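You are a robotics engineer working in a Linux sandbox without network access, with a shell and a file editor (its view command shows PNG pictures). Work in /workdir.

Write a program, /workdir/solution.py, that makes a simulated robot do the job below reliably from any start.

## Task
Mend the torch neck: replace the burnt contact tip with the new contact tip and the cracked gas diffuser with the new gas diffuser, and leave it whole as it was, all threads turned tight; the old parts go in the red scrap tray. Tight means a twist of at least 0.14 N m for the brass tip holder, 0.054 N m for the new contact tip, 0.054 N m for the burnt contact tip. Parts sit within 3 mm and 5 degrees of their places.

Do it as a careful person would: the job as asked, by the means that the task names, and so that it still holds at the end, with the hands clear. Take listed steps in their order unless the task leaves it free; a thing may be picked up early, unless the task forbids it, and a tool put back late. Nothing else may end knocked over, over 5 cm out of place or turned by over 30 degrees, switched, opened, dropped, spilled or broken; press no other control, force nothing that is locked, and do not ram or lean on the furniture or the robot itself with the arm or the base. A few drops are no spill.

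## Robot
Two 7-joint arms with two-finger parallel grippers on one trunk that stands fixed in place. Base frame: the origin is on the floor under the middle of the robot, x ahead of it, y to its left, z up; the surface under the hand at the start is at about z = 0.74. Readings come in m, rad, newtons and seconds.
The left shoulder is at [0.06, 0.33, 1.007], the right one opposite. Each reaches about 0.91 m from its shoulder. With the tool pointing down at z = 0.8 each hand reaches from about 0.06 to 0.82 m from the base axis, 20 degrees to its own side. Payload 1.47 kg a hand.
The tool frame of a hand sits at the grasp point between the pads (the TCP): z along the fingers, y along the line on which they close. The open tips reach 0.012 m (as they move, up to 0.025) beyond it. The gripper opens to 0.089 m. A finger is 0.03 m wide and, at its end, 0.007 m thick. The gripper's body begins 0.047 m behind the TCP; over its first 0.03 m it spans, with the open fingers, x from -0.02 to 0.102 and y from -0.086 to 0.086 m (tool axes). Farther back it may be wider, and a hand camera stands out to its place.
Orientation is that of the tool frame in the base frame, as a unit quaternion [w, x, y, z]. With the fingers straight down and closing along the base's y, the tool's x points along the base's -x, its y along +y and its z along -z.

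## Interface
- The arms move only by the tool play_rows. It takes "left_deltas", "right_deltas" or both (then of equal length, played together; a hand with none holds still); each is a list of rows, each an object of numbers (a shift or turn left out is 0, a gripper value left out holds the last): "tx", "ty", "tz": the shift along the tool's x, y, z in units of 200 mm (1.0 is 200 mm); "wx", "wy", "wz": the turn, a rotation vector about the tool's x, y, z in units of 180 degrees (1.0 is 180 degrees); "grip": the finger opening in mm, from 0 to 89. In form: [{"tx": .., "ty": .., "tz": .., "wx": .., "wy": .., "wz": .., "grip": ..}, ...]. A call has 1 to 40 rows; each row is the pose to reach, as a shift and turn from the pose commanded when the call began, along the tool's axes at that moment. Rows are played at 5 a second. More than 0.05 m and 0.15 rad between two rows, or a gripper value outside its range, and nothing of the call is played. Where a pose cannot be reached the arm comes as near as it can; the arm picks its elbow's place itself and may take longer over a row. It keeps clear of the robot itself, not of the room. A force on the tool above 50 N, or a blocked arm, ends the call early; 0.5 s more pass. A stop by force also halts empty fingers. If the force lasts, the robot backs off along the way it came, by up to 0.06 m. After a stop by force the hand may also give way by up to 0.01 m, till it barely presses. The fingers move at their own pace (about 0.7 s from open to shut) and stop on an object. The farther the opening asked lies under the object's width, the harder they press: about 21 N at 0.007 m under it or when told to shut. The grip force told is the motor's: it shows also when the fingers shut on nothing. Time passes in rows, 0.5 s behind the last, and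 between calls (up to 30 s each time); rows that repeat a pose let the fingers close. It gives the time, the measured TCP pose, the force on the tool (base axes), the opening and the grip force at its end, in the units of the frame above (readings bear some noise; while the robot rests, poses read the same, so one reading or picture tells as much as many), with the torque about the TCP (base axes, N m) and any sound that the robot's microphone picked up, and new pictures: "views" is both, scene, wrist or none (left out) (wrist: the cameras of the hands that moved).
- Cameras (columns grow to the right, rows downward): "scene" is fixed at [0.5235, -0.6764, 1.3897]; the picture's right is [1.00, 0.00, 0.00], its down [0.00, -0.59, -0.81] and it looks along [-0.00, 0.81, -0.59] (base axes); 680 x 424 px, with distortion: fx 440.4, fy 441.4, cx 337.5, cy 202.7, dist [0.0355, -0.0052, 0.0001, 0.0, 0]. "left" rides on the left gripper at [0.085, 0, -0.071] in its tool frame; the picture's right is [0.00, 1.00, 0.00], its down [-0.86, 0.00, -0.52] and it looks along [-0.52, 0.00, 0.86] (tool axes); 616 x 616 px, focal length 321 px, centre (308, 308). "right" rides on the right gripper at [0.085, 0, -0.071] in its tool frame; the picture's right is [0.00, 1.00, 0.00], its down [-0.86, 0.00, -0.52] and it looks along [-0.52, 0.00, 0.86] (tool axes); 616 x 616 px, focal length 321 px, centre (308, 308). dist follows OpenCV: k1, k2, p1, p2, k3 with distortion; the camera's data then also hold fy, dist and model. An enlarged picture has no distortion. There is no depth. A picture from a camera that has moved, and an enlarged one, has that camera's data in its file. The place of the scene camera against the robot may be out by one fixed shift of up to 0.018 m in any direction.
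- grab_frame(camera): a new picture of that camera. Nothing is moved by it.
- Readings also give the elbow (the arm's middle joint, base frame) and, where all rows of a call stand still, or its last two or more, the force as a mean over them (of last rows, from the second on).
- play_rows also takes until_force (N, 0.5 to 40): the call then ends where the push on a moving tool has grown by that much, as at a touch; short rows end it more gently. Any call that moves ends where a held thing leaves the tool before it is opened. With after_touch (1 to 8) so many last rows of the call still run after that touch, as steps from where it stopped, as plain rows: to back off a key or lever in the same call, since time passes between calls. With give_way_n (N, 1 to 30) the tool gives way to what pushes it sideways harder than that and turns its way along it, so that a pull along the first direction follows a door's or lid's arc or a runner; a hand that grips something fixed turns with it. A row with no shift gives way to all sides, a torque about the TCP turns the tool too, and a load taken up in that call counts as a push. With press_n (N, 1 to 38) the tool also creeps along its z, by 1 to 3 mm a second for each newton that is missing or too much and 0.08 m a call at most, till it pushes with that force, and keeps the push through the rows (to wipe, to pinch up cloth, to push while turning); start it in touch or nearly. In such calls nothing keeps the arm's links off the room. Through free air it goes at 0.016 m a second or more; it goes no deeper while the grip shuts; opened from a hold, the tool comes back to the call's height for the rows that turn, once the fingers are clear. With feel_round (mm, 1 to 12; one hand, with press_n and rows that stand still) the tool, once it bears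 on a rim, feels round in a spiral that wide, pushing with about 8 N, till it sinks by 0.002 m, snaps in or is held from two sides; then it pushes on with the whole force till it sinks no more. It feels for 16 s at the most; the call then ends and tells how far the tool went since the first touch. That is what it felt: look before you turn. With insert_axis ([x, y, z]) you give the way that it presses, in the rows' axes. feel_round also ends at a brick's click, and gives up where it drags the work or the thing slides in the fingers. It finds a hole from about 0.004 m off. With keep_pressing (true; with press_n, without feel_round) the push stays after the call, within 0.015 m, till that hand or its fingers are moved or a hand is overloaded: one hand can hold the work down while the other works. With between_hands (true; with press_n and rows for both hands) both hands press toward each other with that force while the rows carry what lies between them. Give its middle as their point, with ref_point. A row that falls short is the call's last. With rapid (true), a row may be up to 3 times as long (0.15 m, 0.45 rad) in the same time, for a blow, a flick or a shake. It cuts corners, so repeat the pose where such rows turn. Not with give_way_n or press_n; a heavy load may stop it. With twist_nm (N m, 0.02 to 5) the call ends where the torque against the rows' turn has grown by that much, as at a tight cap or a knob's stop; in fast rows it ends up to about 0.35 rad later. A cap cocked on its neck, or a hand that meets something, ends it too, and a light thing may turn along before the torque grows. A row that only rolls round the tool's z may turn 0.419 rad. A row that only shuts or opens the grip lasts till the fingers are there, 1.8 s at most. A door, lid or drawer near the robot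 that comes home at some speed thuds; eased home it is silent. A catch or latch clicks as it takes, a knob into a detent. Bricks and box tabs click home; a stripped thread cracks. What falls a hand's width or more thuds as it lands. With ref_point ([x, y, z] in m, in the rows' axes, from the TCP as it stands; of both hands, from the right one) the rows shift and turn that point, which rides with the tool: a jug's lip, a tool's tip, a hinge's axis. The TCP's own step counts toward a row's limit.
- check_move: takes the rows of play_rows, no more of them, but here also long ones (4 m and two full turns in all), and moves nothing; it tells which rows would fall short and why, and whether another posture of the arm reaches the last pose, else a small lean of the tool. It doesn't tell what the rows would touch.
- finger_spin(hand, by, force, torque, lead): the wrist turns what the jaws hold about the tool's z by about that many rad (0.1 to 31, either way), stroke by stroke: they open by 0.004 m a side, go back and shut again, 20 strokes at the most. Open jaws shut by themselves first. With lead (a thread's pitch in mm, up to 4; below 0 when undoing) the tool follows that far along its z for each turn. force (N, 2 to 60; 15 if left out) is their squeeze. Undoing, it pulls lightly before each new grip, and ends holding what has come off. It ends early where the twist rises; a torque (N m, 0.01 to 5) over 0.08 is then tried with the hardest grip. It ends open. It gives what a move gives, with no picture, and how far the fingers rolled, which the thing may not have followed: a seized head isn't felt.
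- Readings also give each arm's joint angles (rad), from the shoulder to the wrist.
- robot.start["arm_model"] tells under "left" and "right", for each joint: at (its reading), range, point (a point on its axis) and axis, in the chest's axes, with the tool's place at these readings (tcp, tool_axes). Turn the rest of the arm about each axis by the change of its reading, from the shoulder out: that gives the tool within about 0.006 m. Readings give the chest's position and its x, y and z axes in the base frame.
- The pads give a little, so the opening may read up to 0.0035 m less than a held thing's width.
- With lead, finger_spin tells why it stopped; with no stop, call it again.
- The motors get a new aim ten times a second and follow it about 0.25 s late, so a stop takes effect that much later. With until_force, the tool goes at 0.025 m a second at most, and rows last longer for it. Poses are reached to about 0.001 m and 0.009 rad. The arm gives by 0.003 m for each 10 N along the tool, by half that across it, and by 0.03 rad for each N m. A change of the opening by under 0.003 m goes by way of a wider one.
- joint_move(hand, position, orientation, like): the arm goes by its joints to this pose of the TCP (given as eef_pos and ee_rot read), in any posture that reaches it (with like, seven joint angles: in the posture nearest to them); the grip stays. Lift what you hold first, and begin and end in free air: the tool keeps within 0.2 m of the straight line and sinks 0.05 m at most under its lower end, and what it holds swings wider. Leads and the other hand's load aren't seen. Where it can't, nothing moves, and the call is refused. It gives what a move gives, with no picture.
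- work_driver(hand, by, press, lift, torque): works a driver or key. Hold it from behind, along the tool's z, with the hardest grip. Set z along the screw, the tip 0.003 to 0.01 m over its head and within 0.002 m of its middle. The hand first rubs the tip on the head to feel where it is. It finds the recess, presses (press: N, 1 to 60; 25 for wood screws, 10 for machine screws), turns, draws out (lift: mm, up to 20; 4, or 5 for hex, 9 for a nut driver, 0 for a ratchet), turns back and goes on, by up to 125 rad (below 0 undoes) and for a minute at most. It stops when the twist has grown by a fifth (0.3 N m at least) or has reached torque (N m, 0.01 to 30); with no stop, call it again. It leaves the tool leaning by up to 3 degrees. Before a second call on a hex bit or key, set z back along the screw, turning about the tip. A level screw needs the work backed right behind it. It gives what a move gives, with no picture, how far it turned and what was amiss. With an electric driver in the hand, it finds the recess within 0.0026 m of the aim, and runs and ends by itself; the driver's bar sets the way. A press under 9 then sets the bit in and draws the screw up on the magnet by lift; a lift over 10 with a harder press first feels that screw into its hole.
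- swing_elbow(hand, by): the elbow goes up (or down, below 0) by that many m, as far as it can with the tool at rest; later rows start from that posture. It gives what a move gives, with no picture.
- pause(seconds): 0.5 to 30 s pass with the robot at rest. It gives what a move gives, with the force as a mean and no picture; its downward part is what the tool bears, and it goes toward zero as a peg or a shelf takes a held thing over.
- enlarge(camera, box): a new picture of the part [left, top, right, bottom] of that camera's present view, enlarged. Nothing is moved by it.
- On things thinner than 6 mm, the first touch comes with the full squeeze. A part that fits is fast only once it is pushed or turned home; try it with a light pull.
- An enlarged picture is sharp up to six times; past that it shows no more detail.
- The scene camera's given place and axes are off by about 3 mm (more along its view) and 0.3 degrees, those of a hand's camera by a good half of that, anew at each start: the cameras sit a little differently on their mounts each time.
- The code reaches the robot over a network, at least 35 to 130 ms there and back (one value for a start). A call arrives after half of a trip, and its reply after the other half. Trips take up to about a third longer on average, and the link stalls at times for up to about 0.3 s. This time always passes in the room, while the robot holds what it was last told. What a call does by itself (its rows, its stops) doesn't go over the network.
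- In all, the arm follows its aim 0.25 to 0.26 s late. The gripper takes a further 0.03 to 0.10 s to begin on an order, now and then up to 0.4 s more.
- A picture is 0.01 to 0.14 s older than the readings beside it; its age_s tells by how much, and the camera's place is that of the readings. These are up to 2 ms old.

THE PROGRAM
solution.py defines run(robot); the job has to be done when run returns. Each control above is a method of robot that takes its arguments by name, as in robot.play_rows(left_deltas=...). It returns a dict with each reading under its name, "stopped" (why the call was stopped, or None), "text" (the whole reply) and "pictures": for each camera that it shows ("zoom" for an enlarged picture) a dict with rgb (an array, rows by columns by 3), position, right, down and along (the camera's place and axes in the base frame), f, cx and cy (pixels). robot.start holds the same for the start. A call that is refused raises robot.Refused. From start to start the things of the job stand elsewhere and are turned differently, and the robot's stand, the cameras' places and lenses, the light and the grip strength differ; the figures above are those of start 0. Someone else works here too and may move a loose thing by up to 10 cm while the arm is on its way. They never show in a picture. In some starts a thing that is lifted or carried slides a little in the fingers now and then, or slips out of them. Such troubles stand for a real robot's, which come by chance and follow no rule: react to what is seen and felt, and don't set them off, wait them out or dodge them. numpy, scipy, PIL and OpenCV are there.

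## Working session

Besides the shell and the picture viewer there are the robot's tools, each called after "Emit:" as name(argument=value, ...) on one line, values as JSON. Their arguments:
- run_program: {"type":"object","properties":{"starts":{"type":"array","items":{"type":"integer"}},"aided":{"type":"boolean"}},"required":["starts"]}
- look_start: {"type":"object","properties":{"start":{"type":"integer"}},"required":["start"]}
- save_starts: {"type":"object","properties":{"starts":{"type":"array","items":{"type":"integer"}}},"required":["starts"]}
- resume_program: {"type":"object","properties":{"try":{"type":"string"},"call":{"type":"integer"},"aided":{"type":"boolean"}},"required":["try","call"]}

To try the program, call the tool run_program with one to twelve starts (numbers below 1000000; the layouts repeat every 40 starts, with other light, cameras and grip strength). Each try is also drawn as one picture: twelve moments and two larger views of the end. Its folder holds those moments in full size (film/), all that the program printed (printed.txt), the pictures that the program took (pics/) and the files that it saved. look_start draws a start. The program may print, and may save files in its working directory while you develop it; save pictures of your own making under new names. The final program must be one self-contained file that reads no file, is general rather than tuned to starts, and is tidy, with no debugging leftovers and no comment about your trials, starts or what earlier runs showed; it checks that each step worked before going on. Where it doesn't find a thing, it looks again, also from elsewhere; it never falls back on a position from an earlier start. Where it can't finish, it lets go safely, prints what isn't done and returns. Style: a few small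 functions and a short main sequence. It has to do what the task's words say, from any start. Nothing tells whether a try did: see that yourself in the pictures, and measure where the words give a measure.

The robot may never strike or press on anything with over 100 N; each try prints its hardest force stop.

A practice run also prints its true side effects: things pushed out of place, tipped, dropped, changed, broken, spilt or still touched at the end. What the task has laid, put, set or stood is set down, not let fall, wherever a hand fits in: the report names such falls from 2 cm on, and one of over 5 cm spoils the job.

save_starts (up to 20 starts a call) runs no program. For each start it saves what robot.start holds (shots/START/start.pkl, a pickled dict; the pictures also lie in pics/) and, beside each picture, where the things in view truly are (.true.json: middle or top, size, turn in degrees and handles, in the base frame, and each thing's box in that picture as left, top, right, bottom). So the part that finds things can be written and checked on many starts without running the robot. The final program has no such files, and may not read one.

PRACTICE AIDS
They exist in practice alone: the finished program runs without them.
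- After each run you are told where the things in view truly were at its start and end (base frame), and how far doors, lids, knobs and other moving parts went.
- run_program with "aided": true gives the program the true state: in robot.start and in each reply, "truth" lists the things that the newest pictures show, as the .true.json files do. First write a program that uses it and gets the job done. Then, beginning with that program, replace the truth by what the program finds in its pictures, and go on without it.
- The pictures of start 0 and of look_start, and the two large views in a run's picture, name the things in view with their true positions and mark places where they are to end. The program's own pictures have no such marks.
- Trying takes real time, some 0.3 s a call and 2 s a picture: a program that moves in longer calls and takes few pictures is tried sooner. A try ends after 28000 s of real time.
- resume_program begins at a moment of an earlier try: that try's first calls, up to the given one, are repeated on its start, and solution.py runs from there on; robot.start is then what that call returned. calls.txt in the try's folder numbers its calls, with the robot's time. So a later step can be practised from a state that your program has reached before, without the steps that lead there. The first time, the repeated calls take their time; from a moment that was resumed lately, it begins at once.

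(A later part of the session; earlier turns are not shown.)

```bash
cd /workdir && ls && cat src/a_motion.py && cat tmp/lib.py && cat solution.py | tail -60 && ls runs && nproc && free -g
```

```text
pics
runs
shots
solution.py
src
start0
tmp
import cv2
import numpy as np
from scipy import ndimage
from scipy.optimize import least_squares
from scipy.spatial.transform import Rotation as Rot

UP = np.array([0.0, 0.0, 1.0])
DOWN = Rot.from_quat([0, 1, 0, 0])
TABLE = 0.74
TRAVEL_Z = 1.0


class Stuck(Exception):
    """A step cannot be finished."""


def orient(yaw, pitch=0.0):
    """Tool orientation: turned by yaw about the vertical, leaning by pitch toward its camera (degrees)."""
    return Rot.from_euler('ZY', [yaw, -pitch], degrees=True) * DOWN


def at(point, z):
    return np.array([point[0], point[1], z])


def apart(a, b):
    return float(np.hypot(a[0] - b[0], a[1] - b[1]))


class View:
    """A picture with the place and axes of its camera, corrected by the mount's error."""

    def __init__(self, picture, mount=np.zeros(6)):
        self.picture = picture
        self.rgb = picture['rgb']
        self.f, self.centre = picture['f'], np.array([picture['cx'], picture['cy']]) - 0.5
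        axes = np.array([picture['right'], picture['down'], picture['along']]).T
        self.pos = picture['position'] + axes @ mount[:3]
        self.axes = axes @ Rot.from_rotvec(mount[3:]).as_matrix()

    def pixel(self, points):
        local = (np.asarray(points) - self.pos) @ self.axes
        return self.centre + self.f * local[..., :2] / np.maximum(local[..., 2:], 1e-3)

    def ground(self, pixels, z):
        flat = (np.asarray(pixels, float) - self.centre) / self.f
        rays = np.concatenate([flat, np.ones_like(flat[..., :1])], -1) @ self.axes.T
        return self.pos + rays * (z - self.pos[2]) / np.minimum(rays[..., 2:], -1e-3)


class Hand:
    """One arm with its gripper and camera."""

    def __init__(self, robot, name, readings):
        self.robot, self.name, self.readings = robot, name, readings
        self.side = 1 if name == 'left' else -1
        self.shoulder = np.array(readings['chest position']) + readings['arm_model'][name]['point'][0]
        self.mount = np.zeros(6)
        lens = View(readings['pictures'][name])
        self.lens = (self.rot.inv().apply(lens.pos - self.pos), self.rot.inv().as_matrix() @ lens.axes, lens)

    def call(self, control, **arguments):
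        reply = getattr(self.robot, control)(**arguments)
        self.readings.update({key: value for key, value in reply.items() if key != 'pictures'})
        return reply

    def read(self, what):
        return np.array(self.readings[f'{self.name}_{what}'])

    @property
    def pos(self):
        return self.read('eef_pos')

    @property
    def rot(self):
        return Rot.from_quat(np.roll(self.read('ee_rot'), -1))

    @property
    def width(self):
        return float(self.read('gripper_width'))

    @property
    def angles(self):
        """Yaw, counted through the wrist's whole range, and pitch."""
        yaw, pitch, _ = (self.rot * DOWN.inv()).as_euler('ZYX', degrees=True)
        wound = -np.degrees(self.read('joint angles')[6] + 2.36)
        return yaw + 360 * np.round((wound - yaw) / 360), -pitch

    def reaches(self, pos, rot, limit=0.632):
        along = rot.apply(UP)
        wrist = pos - 0.247 * along - self.shoulder
        depth = wrist @ along
        return 0.25 < np.hypot(depth, np.linalg.norm(wrist - depth * along) - 0.076) < limit

    def play(self, poses, grip=None, **options):
        """Play poses given in the base frame as rows; returns why they stopped, or None."""
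        back, rows = self.rot.inv(), []
        for pos, rot in poses:
            steps = np.r_[back.apply(pos - self.pos) / 0.2, (back * rot).as_rotvec() / np.pi]
            rows.append(dict(zip(('tx', 'ty', 'tz', 'wx', 'wy', 'wz'), steps.tolist())))
            if grip is not None:
                rows[-1]['grip'] = round(grip * 1000, 1)
        return self.call('play_rows', **{f'{self.name}_deltas': rows}, **options)['stopped']

    def glide(self, pos, angles=None, step=0.04, **options):
        """Go along a straight line; returns why it stopped early, or None."""
        angles = np.array(self.angles if angles is None else angles, float)
        while True:
            here, now = self.pos, np.array(self.angles)
            count = int(max(np.linalg.norm(pos - here) / step, np.abs(angles - now).sum() / 7.5)) + 1
            shares = np.arange(1, min(count, 22) + 1) / count
            poses = [(here + s * (pos - here), orient(*(now + s * (angles - now)))) for s in shares]
            stopped = self.play(poses, **options)
            moved = np.linalg.norm(self.pos - here) / step + np.abs(self.angles - now).sum() / 7.5
            if stopped or count <= 22 or moved < 8:
                return stopped

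    def settle(self, pos, angles=None, within=0.0004, **options):
        """Go to a pose in free air and correct until the reading agrees."""
        angles = self.angles if angles is None else angles
        for _ in range(6):
            self.glide(pos, angles, **options)
            miss = (pos - self.pos) * [1, 1, 0.5]
            if np.linalg.norm(miss) < within and (self.rot.inv() * orient(*angles)).magnitude() < 0.012:
                break
        return np.linalg.norm(miss) < 0.004 and (self.rot.inv() * orient(*angles)).magnitude() < 0.04

    def travel(self, pos, angles, **options):
        """Rise, cross above everything on the table and come down at pos."""
        if self.pos[2] < TRAVEL_Z - 0.01:
            self.glide(at(self.pos, TRAVEL_Z))
        above = at(pos, max(pos[2], TRAVEL_Z))
        if not self.settle(above, angles, within=0.003, **options):
            return False
        return pos[2] >= TRAVEL_Z or self.settle(pos, angles, within=0.001)

    def grip(self, width):
        self.play([(self.pos, self.rot)], grip=width)

    def look(self):
        return View(self.call('grab_frame', camera=self.name)['pictures'][self.name], self.mount)

    def zoom(self, point, radius):
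        """An enlarged picture of the ball of that radius round a point."""
        offset, axes, lens = self.lens
        local = (self.rot.inv().apply(point - self.pos) - offset) @ axes
        half = int(np.clip(lens.f * radius / local[2], 52, 300))
        u, v = np.clip(lens.centre + lens.f * local[:2] / local[2], half, len(lens.rgb) - half).astype(int).tolist()
        reply = self.call('enlarge', camera=self.name, box=[u - half, v - half, u + half, v + half])
        return View(reply['pictures']['zoom'], self.mount)
import numpy as np, cv2
from scipy.spatial.transform import Rotation as Rot
np.set_printoptions(precision=4, suppress=True, linewidth=160)
DOWN = Rot.from_quat([0, 1, 0, 0])
def rot(q): return Rot.from_quat([q[1], q[2], q[3], q[0]])
def quat(R):
    q = R.as_quat(); return [float(q[3]), float(q[0]), float(q[1]), float(q[2])]
def ori(yaw=0, pitch=0):
    return Rot.from_euler('z', yaw, degrees=True) * Rot.from_euler('y', -pitch, degrees=True) * DOWN
def save(name, pic):
    cv2.imwrite(name + '.png', pic['rgb'][:, :, ::-1])
def project(pic, p):
    d = np.asarray(p) - pic['position']
    z = d @ pic['along']
    return np.array([pic['cx'] + pic['f'] * (d @ pic['right']) / z, pic['cy'] + pic['f'] * (d @ pic['down']) / z])
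class Bot:
    def __init__(s, robot):
        s.robot = robot; s.r = robot.start; s.truth = {}; s.note(robot.start)
        if 'left_eef_pos' not in s.r: s.note(robot.pause(seconds=0.5))
    def note(s, r):
        if 'left_eef_pos' in r: s.r = r
        for t in r.get('truth') or []: s.truth[t['name']] = t
        return r
    def pos(s, h): return np.array(s.r[h + '_eef_pos'])
    def rot(s, h): return rot(s.r[h + '_ee_rot'])
    def show(s, h, tag=''):
        r = s.r
        extra = [l for l in r['text'].split('\n') if not l.startswith(('left_', 'right_', 'chest', 't:', 'right joints', 'left joints'))]
        print(tag, 't', r['t'], s.pos(h), 'rv', np.degrees((s.rot(h) * DOWN.inv()).as_rotvec()).round(2), 'F', r[h + '_force'], 'T', r[h + '_torque'], 'w', r[h + '_gripper_width'], r[h + '_gripper_force'], 'stop', r['stopped'], extra)
    def jmove(s, h, p, R, **kw):
        return s.note(s.robot.joint_move(hand=h, position=[float(v) for v in p], orientation=quat(R), **kw))
    def rows(s, h, p, R=None, grip=None, step=0.03, hold=0, astep=0.12):
        p0, R0 = s.pos(h), s.rot(h)
        d = R0.inv().apply(np.asarray(p) - p0)
        w = (R0.inv() * R).as_rotvec() if R is not None else np.zeros(3)
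        n = int(max(1, np.ceil(np.linalg.norm(d) / step), np.ceil(np.linalg.norm(w) / astep)))
        rows = []
        for i in list(range(1, n + 1)) + [n] * hold:
            a = i / n
            row = dict(zip(('tx', 'ty', 'tz', 'wx', 'wy', 'wz'), [float(v) for v in np.r_[d * a / 0.2, w * a / np.pi]]))
            if grip is not None: row['grip'] = grip
            rows.append(row)
        return rows
    def move(s, h, p, R=None, grip=None, step=0.03, hold=0, astep=0.12, **kw):
        return s.note(s.robot.play_rows(**{h + '_deltas': s.rows(h, p, R, grip, step, hold, astep)}, **kw))
    def by(s, h, d, **kw): return s.move(h, s.pos(h) + d, **kw)
    def grip(s, h, g): return s.note(s.robot.play_rows(**{h + '_deltas': [{'grip': g}]}))
    def frame(s, h): return s.note(s.robot.grab_frame(camera=h))['pictures'][h]
    def zoom(s, h, p, half, name=None):
        R, t = s.rot(h), s.pos(h)
        cam = dict(position=t + R.apply([0.085, 0, -0.071]), right=R.apply([0, 1, 0]), down=R.apply([-0.857, 0, -0.516]), along=R.apply([-0.516, 0, 0.857]), f=321.4, cx=308, cy=308)
        u = project(cam, p); k = max(52, 321 * half / np.linalg.norm(p - cam['position']))
        u = np.clip(u, k, 616 - k)
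        pic = s.note(s.robot.enlarge(camera=h, box=[int(u[0] - k), int(u[1] - k), int(u[0] - k) + int(2 * k), int(u[1] - k) + int(2 * k)]))['pictures']['zoom']
        if name: save(name, pic)
        return pic
    def look(s, h, p, yaw, pitch, dist):
        "camera looks at p along the ray 15 deg above its axis"
        R = ori(yaw, pitch)
        a = np.radians(16)
        c = np.asarray(p) - R.apply([-np.sin(a), 0, np.cos(a)]) * dist
        return s.jmove(h, c - R.apply([0.085, 0, -0.071]), R)
def keep(name, pic, **extra):
    import pickle
    d = dict(pic); d.update(extra); save(name, pic); d.pop('rgb')
    pickle.dump(d, open(name + '.pkl', 'wb'))
            miss = (pos - self.pos) * [1, 1, 0.5]
            if np.linalg.norm(miss) < within and (self.rot.inv() * orient(*angles)).magnitude() < 0.012:
                break
        return np.linalg.norm(miss) < 0.004 and (self.rot.inv() * orient(*angles)).magnitude() < 0.04

    def travel(self, pos, angles, **options):
        """Rise, cross above everything on the table and come down at pos."""
        if self.pos[2] < TRAVEL_Z - 0.01:
            self.glide(at(self.pos, TRAVEL_Z))
        above = at(pos, max(pos[2], TRAVEL_Z))
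        if not self.settle(above, angles, within=0.003, **options):
            return False
        return pos[2] >= TRAVEL_Z or self.settle(pos, angles, within=0.001)

    def grip(self, width):
        self.play([(self.pos, self.rot)], grip=width)

    def look(self):
        return View(self.call('grab_frame', camera=self.name)['pictures'][self.name], self.mount)

    def zoom(self, point, radius):
        """An enlarged picture of the ball of that radius round a point."""
        offset, axes, lens = self.lens
        local = (self.rot.inv().apply(point - self.pos) - offset) @ axes
        half = int(np.clip(lens.f * radius / local[2], 52, 300))
        u, v = np.clip(lens.centre + lens.f * local[:2] / local[2], half, len(lens.rgb) - half).astype(int).tolist()
        reply = self.call('enlarge', camera=self.name, box=[u - half, v - half, u + half, v + half])
        return View(reply['pictures']['zoom'], self.mount)
def run(robot):
    np.set_printoptions(precision=4, suppress=True, linewidth=160)
    rd = dict(robot.start)
    tr = {t['name']: t for t in robot.start['truth']}
    L, R = Hand(robot, 'left', rd), Hand(robot, 'right', rd)
    order = (L, R) if L.pos[1] > -R.pos[1] else (R, L)
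    for h in (L, R):
        h.travel(np.array([0.46, 0.2 * h.side, 1.08]), (0, 0))
    for h in (L, R):
        h.look()
        for t in rd['truth']: tr[t['name']] = t
    import json; json.dump(tr, open('truth.json', 'w'))
    T = np.array(tr['copper nozzle']['centre'])
    for h in (L, R):
        for n in ('copper nozzle', 'new contact tip', 'new gas diffuser'):
            h.zoom(np.array(tr[n]['centre']), 0.06)
    for h in (L, R):
        h.travel(np.array([0.38, 0.38 * h.side, 1.05]), (0, 0))
    for h in (L, R):
        top = at(T, 0.919)
        az = np.degrees(np.arctan2(*(T - h.shoulder)[1::-1]))
        for yaw, pitch in ((0, 0), (-90, 0), (-180, 0), (min(az, 20), 30), (-60 if h is L else -30, 25)):
            p = top - orient(yaw, pitch).apply([0, 0, 0.04])
            if not (h.reaches(p, orient(yaw, pitch)) and h.reaches(at(p, 1.0), orient(yaw, pitch))):
                print(h.name, 'skip', yaw, pitch); continue
            ok = h.travel(p, (yaw, pitch))
            print(h.name, yaw, pitch, ok, h.pos - p, np.array(h.angles), h.read('joint angles'), rd['t'])
            h.zoom(top - [0, 0, 0.015], 0.032)
        h.travel(np.array([0.38, 0.38 * h.side, 1.05]), (0, 0))
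        h.grip(0); print('grip force', h.read('gripper_force'), h.width)
    print(robot.check_move(left_deltas=[{'tx': -2.0}])['text'])
    print(robot.check_move(left_deltas=[{'tx': -0.2}]))
002_start1
004_start0
005_start0
006_start0
007_start0
008_start0
009_start0
010_start0
011_start0
012_start0
012_start17
012_start2
012_start22
012_start24
012_start25
012_start28
012_start31
2
               total        used        free      shared  buff/cache   available
Mem:               3           0           3           0           0           3
Swap:              0           0           0
```

```bash
cd /workdir && ls shots/0 shots/0/pics && cat shots/0/pics/*scene*.true.json | head -c 5000; ls runs/012_start0 runs/012_start0/pics; cat runs/012_start0/printed.txt | head -50
```

```text
shots/0:
pics
start.pkl

shots/0/pics:
000_left.json
000_left.png
000_left.true.json
000_right.json
000_right.png
000_right.true.json
000_scene.json
000_scene.png
000_scene.true.json
{"time_s": 0.0, "things": [{"name": "new gas diffuser", "centre": [0.503, 0.086, 0.749], "size": [0.019, 0.019, 0.018], "yaw": 62.0, "tilt": 0, "foot_top_z": [0.74, 0.758], "box": [322, 230, 330, 241]}, {"name": "new contact tip", "centre": [0.532, 0.311, 0.756], "size": [0.012, 0.012, 0.033], "yaw": -14.0, "tilt": 0, "foot_top_z": [0.74, 0.773], "box": [337, 172, 341, 183]}, {"name": "copper nozzle", "centre": [0.595, 0.0, 0.879], "size": [0.026, 0.026, 0.081], "yaw": -90.0, "tilt": 0, "foot_top_z": [0.838, 0.919], "box": [364, 191, 380, 233]}, {"name": "burnt contact tip", "centre": [0.595, 0.0, 0.904], "size": [0.012, 0.012, 0.033], "yaw": -90.0, "tilt": 0, "foot_top_z": [0.887, 0.92]}, {"name": "neck scrap tray", "top": [0.532, -0.197, 0.744], "size": [0.114, 0.084], "yaw": -63.0}]}runs/012_start0:
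calls.txt
film
film.png
pics
printed.txt
solution.py
truth.json

runs/012_start0/pics:
000_left.json
000_left.png
000_right.json
000_right.png
000_scene.json
000_scene.png
003_left.json
003_left.png
004_right.json
004_right.png
005_zoom.json
005_zoom.png
006_zoom.json
006_zoom.png
007_zoom.json
007_zoom.png
008_zoom.json
008_zoom.png
009_zoom.json
009_zoom.png
010_zoom.json
010_zoom.png
018_zoom.json
018_zoom.png
027_zoom.json
027_zoom.png
035_zoom.json
035_zoom.png
039_zoom.json
039_zoom.png
043_zoom.json
043_zoom.png
052_zoom.json
052_zoom.png
059_zoom.json
059_zoom.png
064_zoom.json
064_zoom.png
070_zoom.json
070_zoom.png
075_zoom.json
075_zoom.png
left 0 0 True [-0.0003 -0.0003  0.0001] [ 0.1146 -0.    ] [ 3.005 -0.934 -1.887  1.227 -0.871  1.536 -2.166] 12.3
left -90 0 False [-0.0043  0.0013  0.0404] [-57.7423   0.1453] [ 3.063 -1.353 -1.157  1.117 -1.55   2.032 -3.061] 19.9
left -180 0 False [-0.0104  0.0013  0.0384] [-59.3366   0.7965] [ 3.056 -1.415 -1.075  1.178 -1.621  2.073 -3.058] 24.7
left -31.662431855580223 30 True [ 0.0003 -0.0006  0.0004] [-31.6374  30.0416] [ 2.595 -1.658 -1.171  1.965 -1.888  1.613 -2.365] 27.9
left -60 25 True [-0.0005  0.0004 -0.0004] [-59.7805  24.677 ] [ 2.604 -1.646 -1.154  1.789 -1.635  1.571 -2.965] 31.8
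grip force 17.2 0.0001
right 0 0 True [-0.0005  0.0002 -0.0001] [ 0.1146 -0.    ] [ 0.883  0.614 -0.49   1.278  0.284  1.318 -2.744] 41.7
right -90 0 True [-0.0002 -0.0004  0.0005] [-89.8381  -0.0814] [ 1.045  0.698 -0.773  1.255  0.478  1.375 -1.272] 48.6
right -180 0 True [-0.0005  0.0002 -0.0007] [-180.0001    0.1146] [ 1.159  0.794 -1.004  1.246  0.651  1.433  0.22 ] 53.8
right 20 30 True [ 0.0003 -0.0006  0.0002] [19.6913 29.9291] [ 1.148  0.225 -0.59   2.056  0.009  0.389 -2.894] 63.3
right -30 25 True [-0.0001  0.      0.    ] [-30.0458  25.0992] [ 1.319  0.52  -0.766  1.63  -0.063  0.944 -1.929] 67.7
grip force 16.9 0.0
left hand would fall short: row 1 (row 1: the arm is stretched; short by 0.068 m and 0.0 rad; no clear posture reaches the last pose from here; it does with the tool turned by [0.0, -0.524, 0.0] rad about the base axes)
{'stopped': None, 'text': 'every row is in reach', 'every row is in reach': '', 'truth': [{'name': 'new gas diffuser', 'centre': [0.503, 0.086, 0.749], 'size': [0.019, 0.019, 0.018], 'yaw': 62.0, 'tilt': 0, 'foot_top_z': [0.74, 0.758]}, {'name': 'new contact tip', 'centre': [0.532, 0.311, 0.756], 'size': [0.012, 0.012, 0.033], 'yaw': -14.0, 'tilt': 0, 'foot_top_z': [0.74, 0.773]}, {'name': 'copper nozzle', 'centre': [0.595, 0.0, 0.879], 'size': [0.026, 0.026, 0.081], 'yaw': -90.0, 'tilt': 0, 'foot_top_z': [0.838, 0.919]}, {'name': 'burnt contact tip', 'centre': [0.595, 0.0, 0.904], 'size': [0.012, 0.012, 0.033], 'yaw': -90.0, 'tilt': 0, 'foot_top_z': [0.887, 0.92]}, {'name': 'neck scrap tray', 'top': [0.532, -0.197, 0.744], 'size': [0.114, 0.084], 'yaw': -63.0}, {'name': 'red scrap tray', 'centre': [0.532, -0.197, 0.752], 'size': [0.12, 0.09, 0.025], 'yaw': -63.0, 'tilt': 0, 'foot_top_z': [0.74, 0.765]}], 'pictures': {}}
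```

```bash
cd /workdir && cat tmp/mont.py && python tmp/mont.py tmp/m1.png:400 4 runs/012_start0/pics/00[3-9]_*.png runs/012_start0/pics/0[1-7]*_zoom.png && cat runs/012_start0/pics/018_zoom.json && python - <<'E'
import pickle
d=pickle.load(open('shots/0/start.pkl','rb'))
import pprint
pprint.pprint(d['arm_model'])
print([k for k in d])
E
```

```text
import sys, cv2, numpy as np
out=sys.argv[1]; cols=int(sys.argv[2]); fs=sys.argv[3:]
S=616
if ':' in out: out,S=out.split(':'); S=int(S)
ims=[]
for f in fs:
    im=cv2.imread(f)
    if im is None: print('missing',f); continue
    k=S/max(im.shape[:2]); im=cv2.resize(im,None,fx=k,fy=k,interpolation=cv2.INTER_AREA)
    c=np.zeros((S,S,3),np.uint8); c[:im.shape[0],:im.shape[1]]=im[:S,:S]
    cv2.putText(c,f[-34:],(3,14),0,0.45,(0,255,255),1); ims.append(c)
while len(ims)%cols: ims.append(np.zeros((S,S,3),np.uint8))
cv2.imwrite(out,np.vstack([np.hstack(ims[i:i+cols]) for i in range(0,len(ims),cols)]))
{"position": [0.5088, -0.0009, 1.0307], "right": [-0.0014, 1.0, -0.0017], "down": [0.8569, 0.002, 0.5155], "along": [0.5155, -0.0008, -0.8569], "f": 1477.5, "cx": 303.4, "cy": 229.9, "age_s": 0.031}{'left': {'at': [1.47986,
                 -0.72379,
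                 -0.79186,
                 2.02825,
                 -0.49271,
                 1.65771,
                 -2.35689],
          'axis': [[0.0, 0.0, -1.0],
                   [0.9959, 0.0907, 0.0],
                   [0.0601, -0.6595, -0.7493],
                   [0.6512, 0.5948, -0.4713],
                   [-0.7052, 0.7037, -0.0864],
                   [0.7063, 0.7079, -0.0001],
                   [0.0003, -0.0001, 1.0]],
          'point': [[0.06, 0.33, 0.0],
                    [0.06, 0.33, 0.0],
                    [0.0424, 0.5232, 0.2195],
                    [0.0821, 0.4991, 0.244],
                    [0.3454, 0.2882, 0.3416],
                    [0.3454, 0.2882, 0.3416],
                    [0.3991, 0.2345, 0.2446]],
          'range': [[-3.05433, 3.05433],
                    [-2.02458, 2.05949],
                    [-3.05433, 3.05433],
                    [-0.05236, 3.15905],
                    [-3.05433, 3.05433],
                    [-1.65806, 3.10669],
                    [-3.05433, 3.05433]],
          'slides': [False, False, False, False, False, False, False],
          'tcp': [0.3991, 0.2346, 0.0948],
          'tool_axes': [[-1.0, -0.0004, 0.0003],
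                        [-0.0004, 1.0, 0.0001],
                        [-0.0003, 0.0001, -1.0]]},
 'right': {'at': [1.0088,
                  -0.34976,
                  -0.33406,
                  1.76331,
                  -0.11362,
                  1.7092,
                  -2.46406],
           'axis': [[0.0, 0.0, 1.0],
                    [-0.8462, 0.5329, 0.0],
                    [-0.1826, -0.29, 0.9395],
                    [-0.6353, 0.7641, 0.1123],
                    [0.7715, 0.6211, 0.138],
                    [-0.6271, 0.7789, 0.0],
                    [0.0, 0.0, -1.0]],
           'point': [[0.06, -0.33, 0.0],
                     [0.06, -0.33, 0.0],
                     [0.0065, -0.415, 0.2753],
                     [0.0459, -0.3847, 0.2923],
                     [0.3074, -0.1855, 0.4158],
                     [0.3074, -0.1855, 0.4158],
                     [0.3665, -0.1378, 0.3188]],
           'range': [[-3.05433, 3.05433],
                     [-2.02458, 2.05949],
                     [-3.05433, 3.05433],
                     [-0.05236, 3.15905],
                     [-3.05433, 3.05433],
                     [-1.65806, 3.10669],
                     [-3.05433, 3.05433]],
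           'slides': [False, False, False, False, False, False, False],
           'tcp': [0.3665, -0.1378, 0.169],
           'tool_axes': [[-1.0, -0.0004, 0.0],
                         [-0.0004, 1.0, 0.0],
                         [0.0, 0.0, -1.0]]}}
['stopped', 'text', 't', 'left_eef_pos', 'left_ee_rot', 'left_force', 'left_torque', 'left_gripper_width', 'left_gripper_force', 'left_joint angles', 'left_elbow', 'right_eef_pos', 'right_ee_rot', 'right_force', 'right_torque', 'right_gripper_width', 'right_gripper_force', 'right_joint angles', 'right_elbow', 'chest position', 'chest axes', 'pictures', 'arm_model']
```

View /workdir/tmp/m1.png

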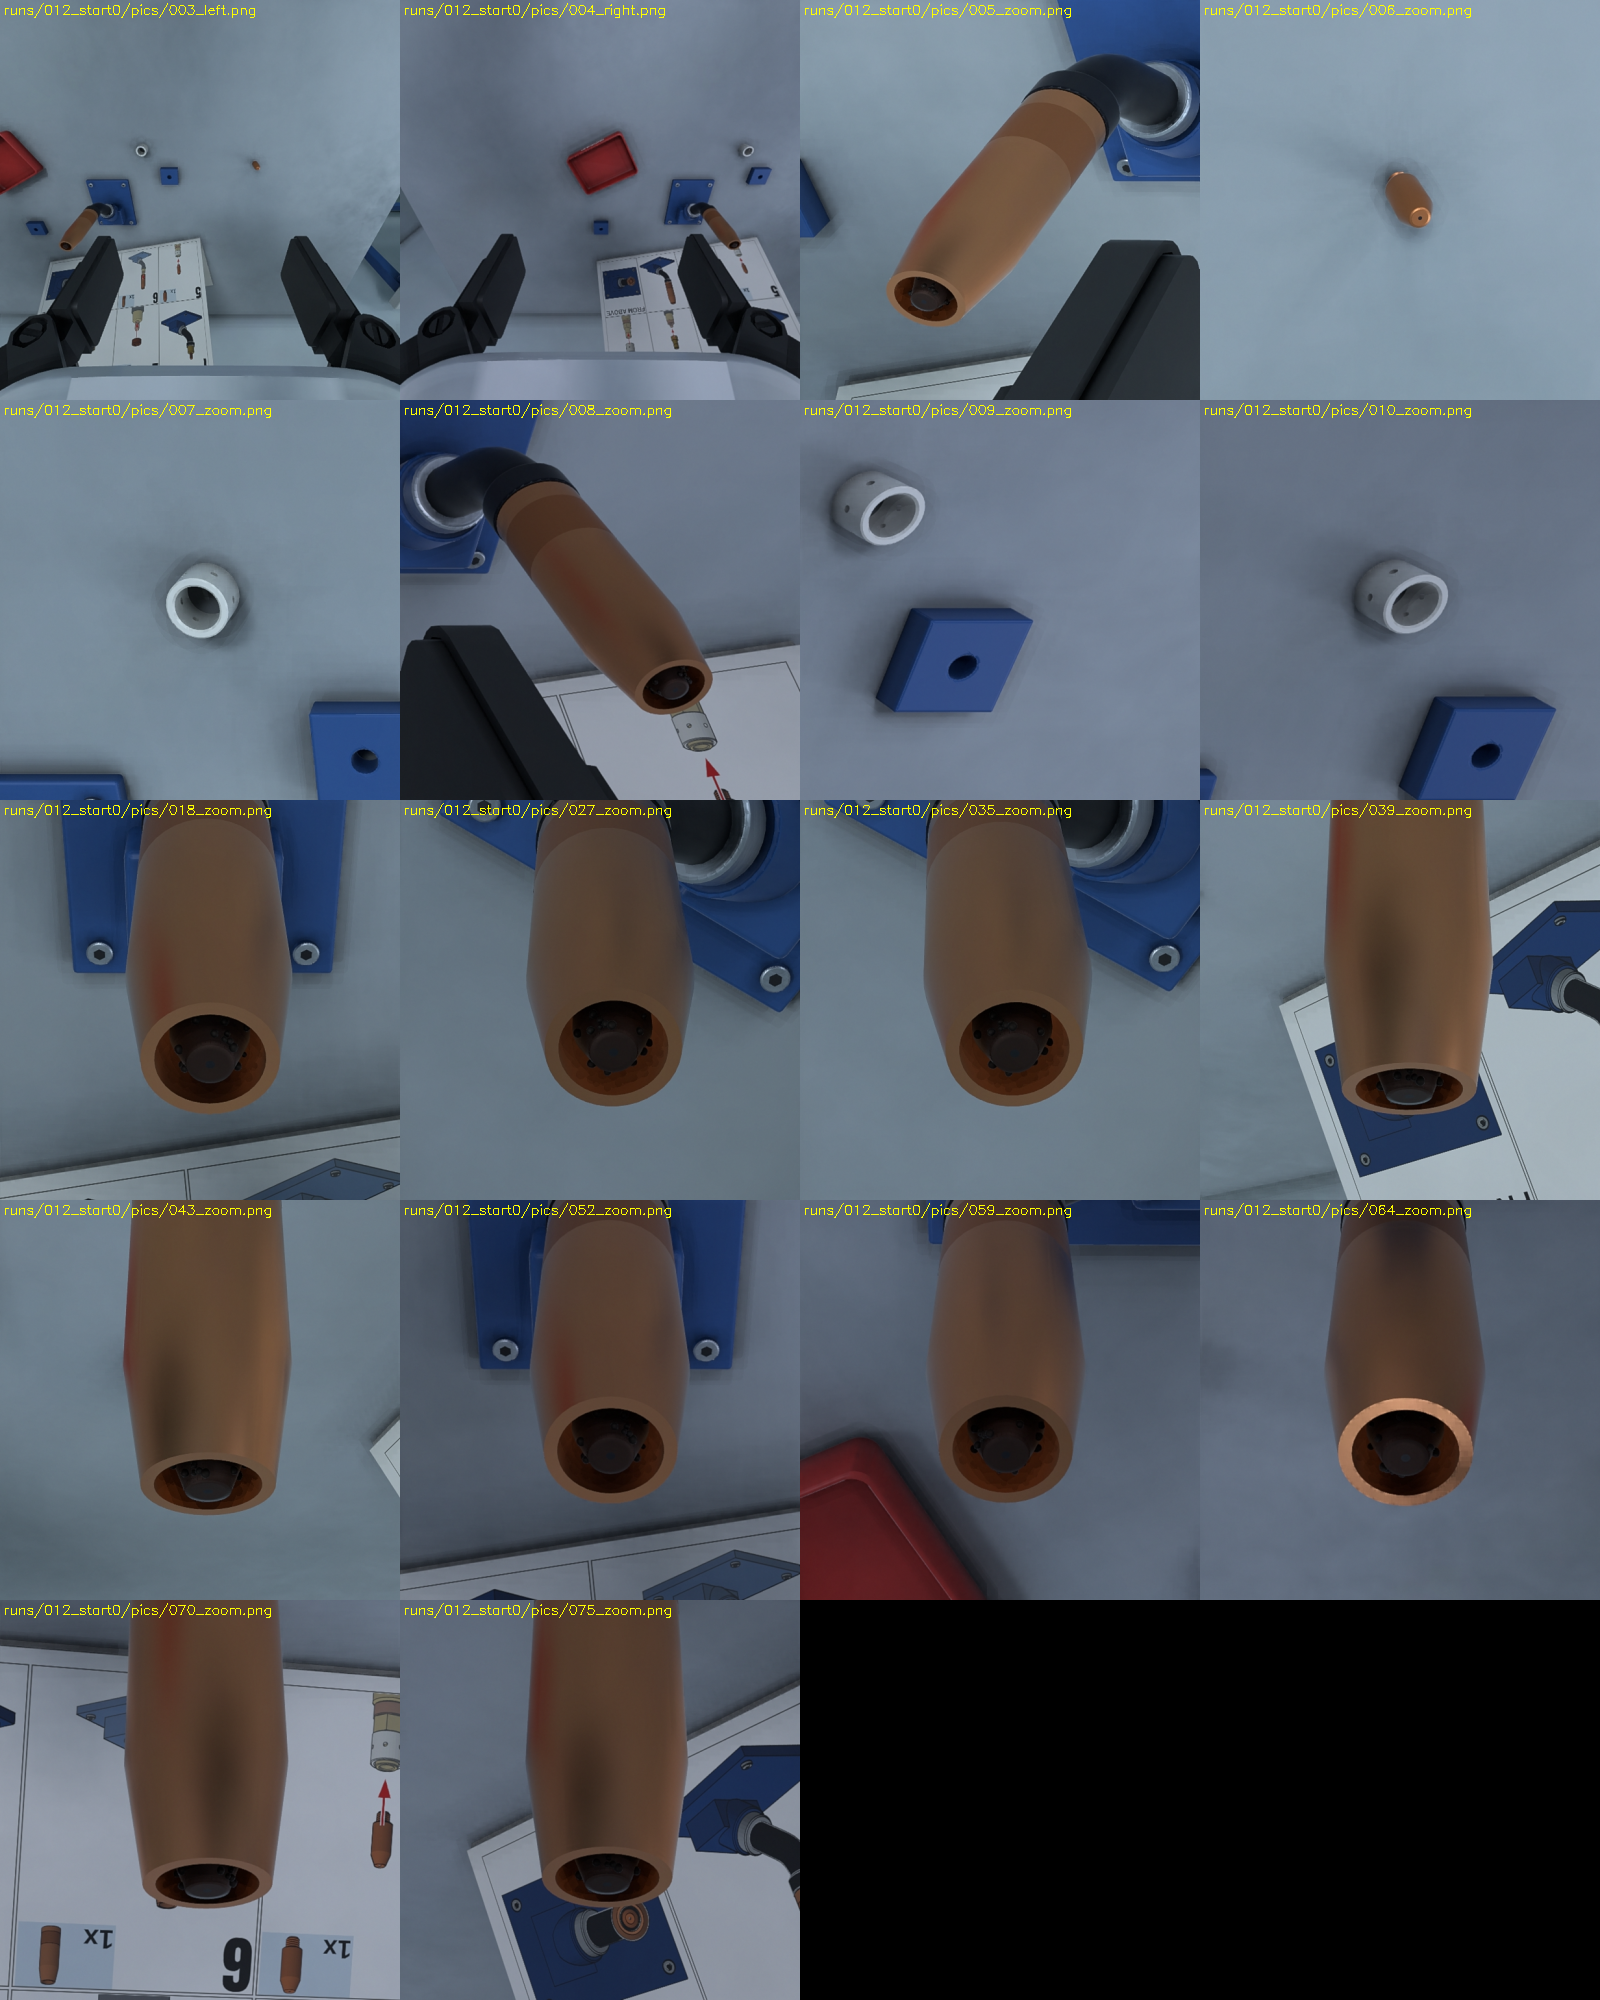

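```bash
cd /workdir && for r in 005 006 007 008 009 010 011; do echo $r $(ls runs/${r}_start0/pics | grep png | tr '\n' ' '); done; python tmp/mont.py tmp/m1.png:260 7 $(ls runs/00[5-7]_start0/pics/*zoom.png runs/01[01]_start0/pics/*zoom.png | head -42)
```

```text
005 000_left.png 000_right.png 000_scene.png 002_left.png 003_zoom.png 007_zoom.png 010_right.png 011_zoom.png 024_zoom.png 034_zoom.png 035_zoom.png 036_right.png
006 037_right.png 046_zoom.png 048_zoom.png 050_zoom.png 053_zoom.png 056_zoom.png 059_zoom.png 061_zoom.png 063_zoom.png 065_zoom.png
007 067_zoom.png 078_zoom.png 081_zoom.png 088_zoom.png 094_right.png 097_zoom.png 100_zoom.png 103_zoom.png 106_zoom.png
008 120_left.png 135_left.png 150_left.png 165_left.png 180_left.png 194_left.png 209_left.png
009 105_left.png 107_left.png 110_left.png 112_left.png 115_left.png 117_left.png 120_left.png 122_left.png
010 109_zoom.png 123_zoom.png 124_zoom.png 127_zoom.png 130_zoom.png 141_zoom.png 142_zoom.png 144_zoom.png 147_zoom.png 150_zoom.png 152_right.png 155_right.png 157_right.png 160_right.png 162_right.png 165_right.png
011 167_right.png 172_right.png 175_right.png 178_right.png 183_zoom.png 190_zoom.png 209_right.png 211_right.png 214_zoom.png 217_zoom.png 220_zoom.png 222_zoom.png 224_zoom.png
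```

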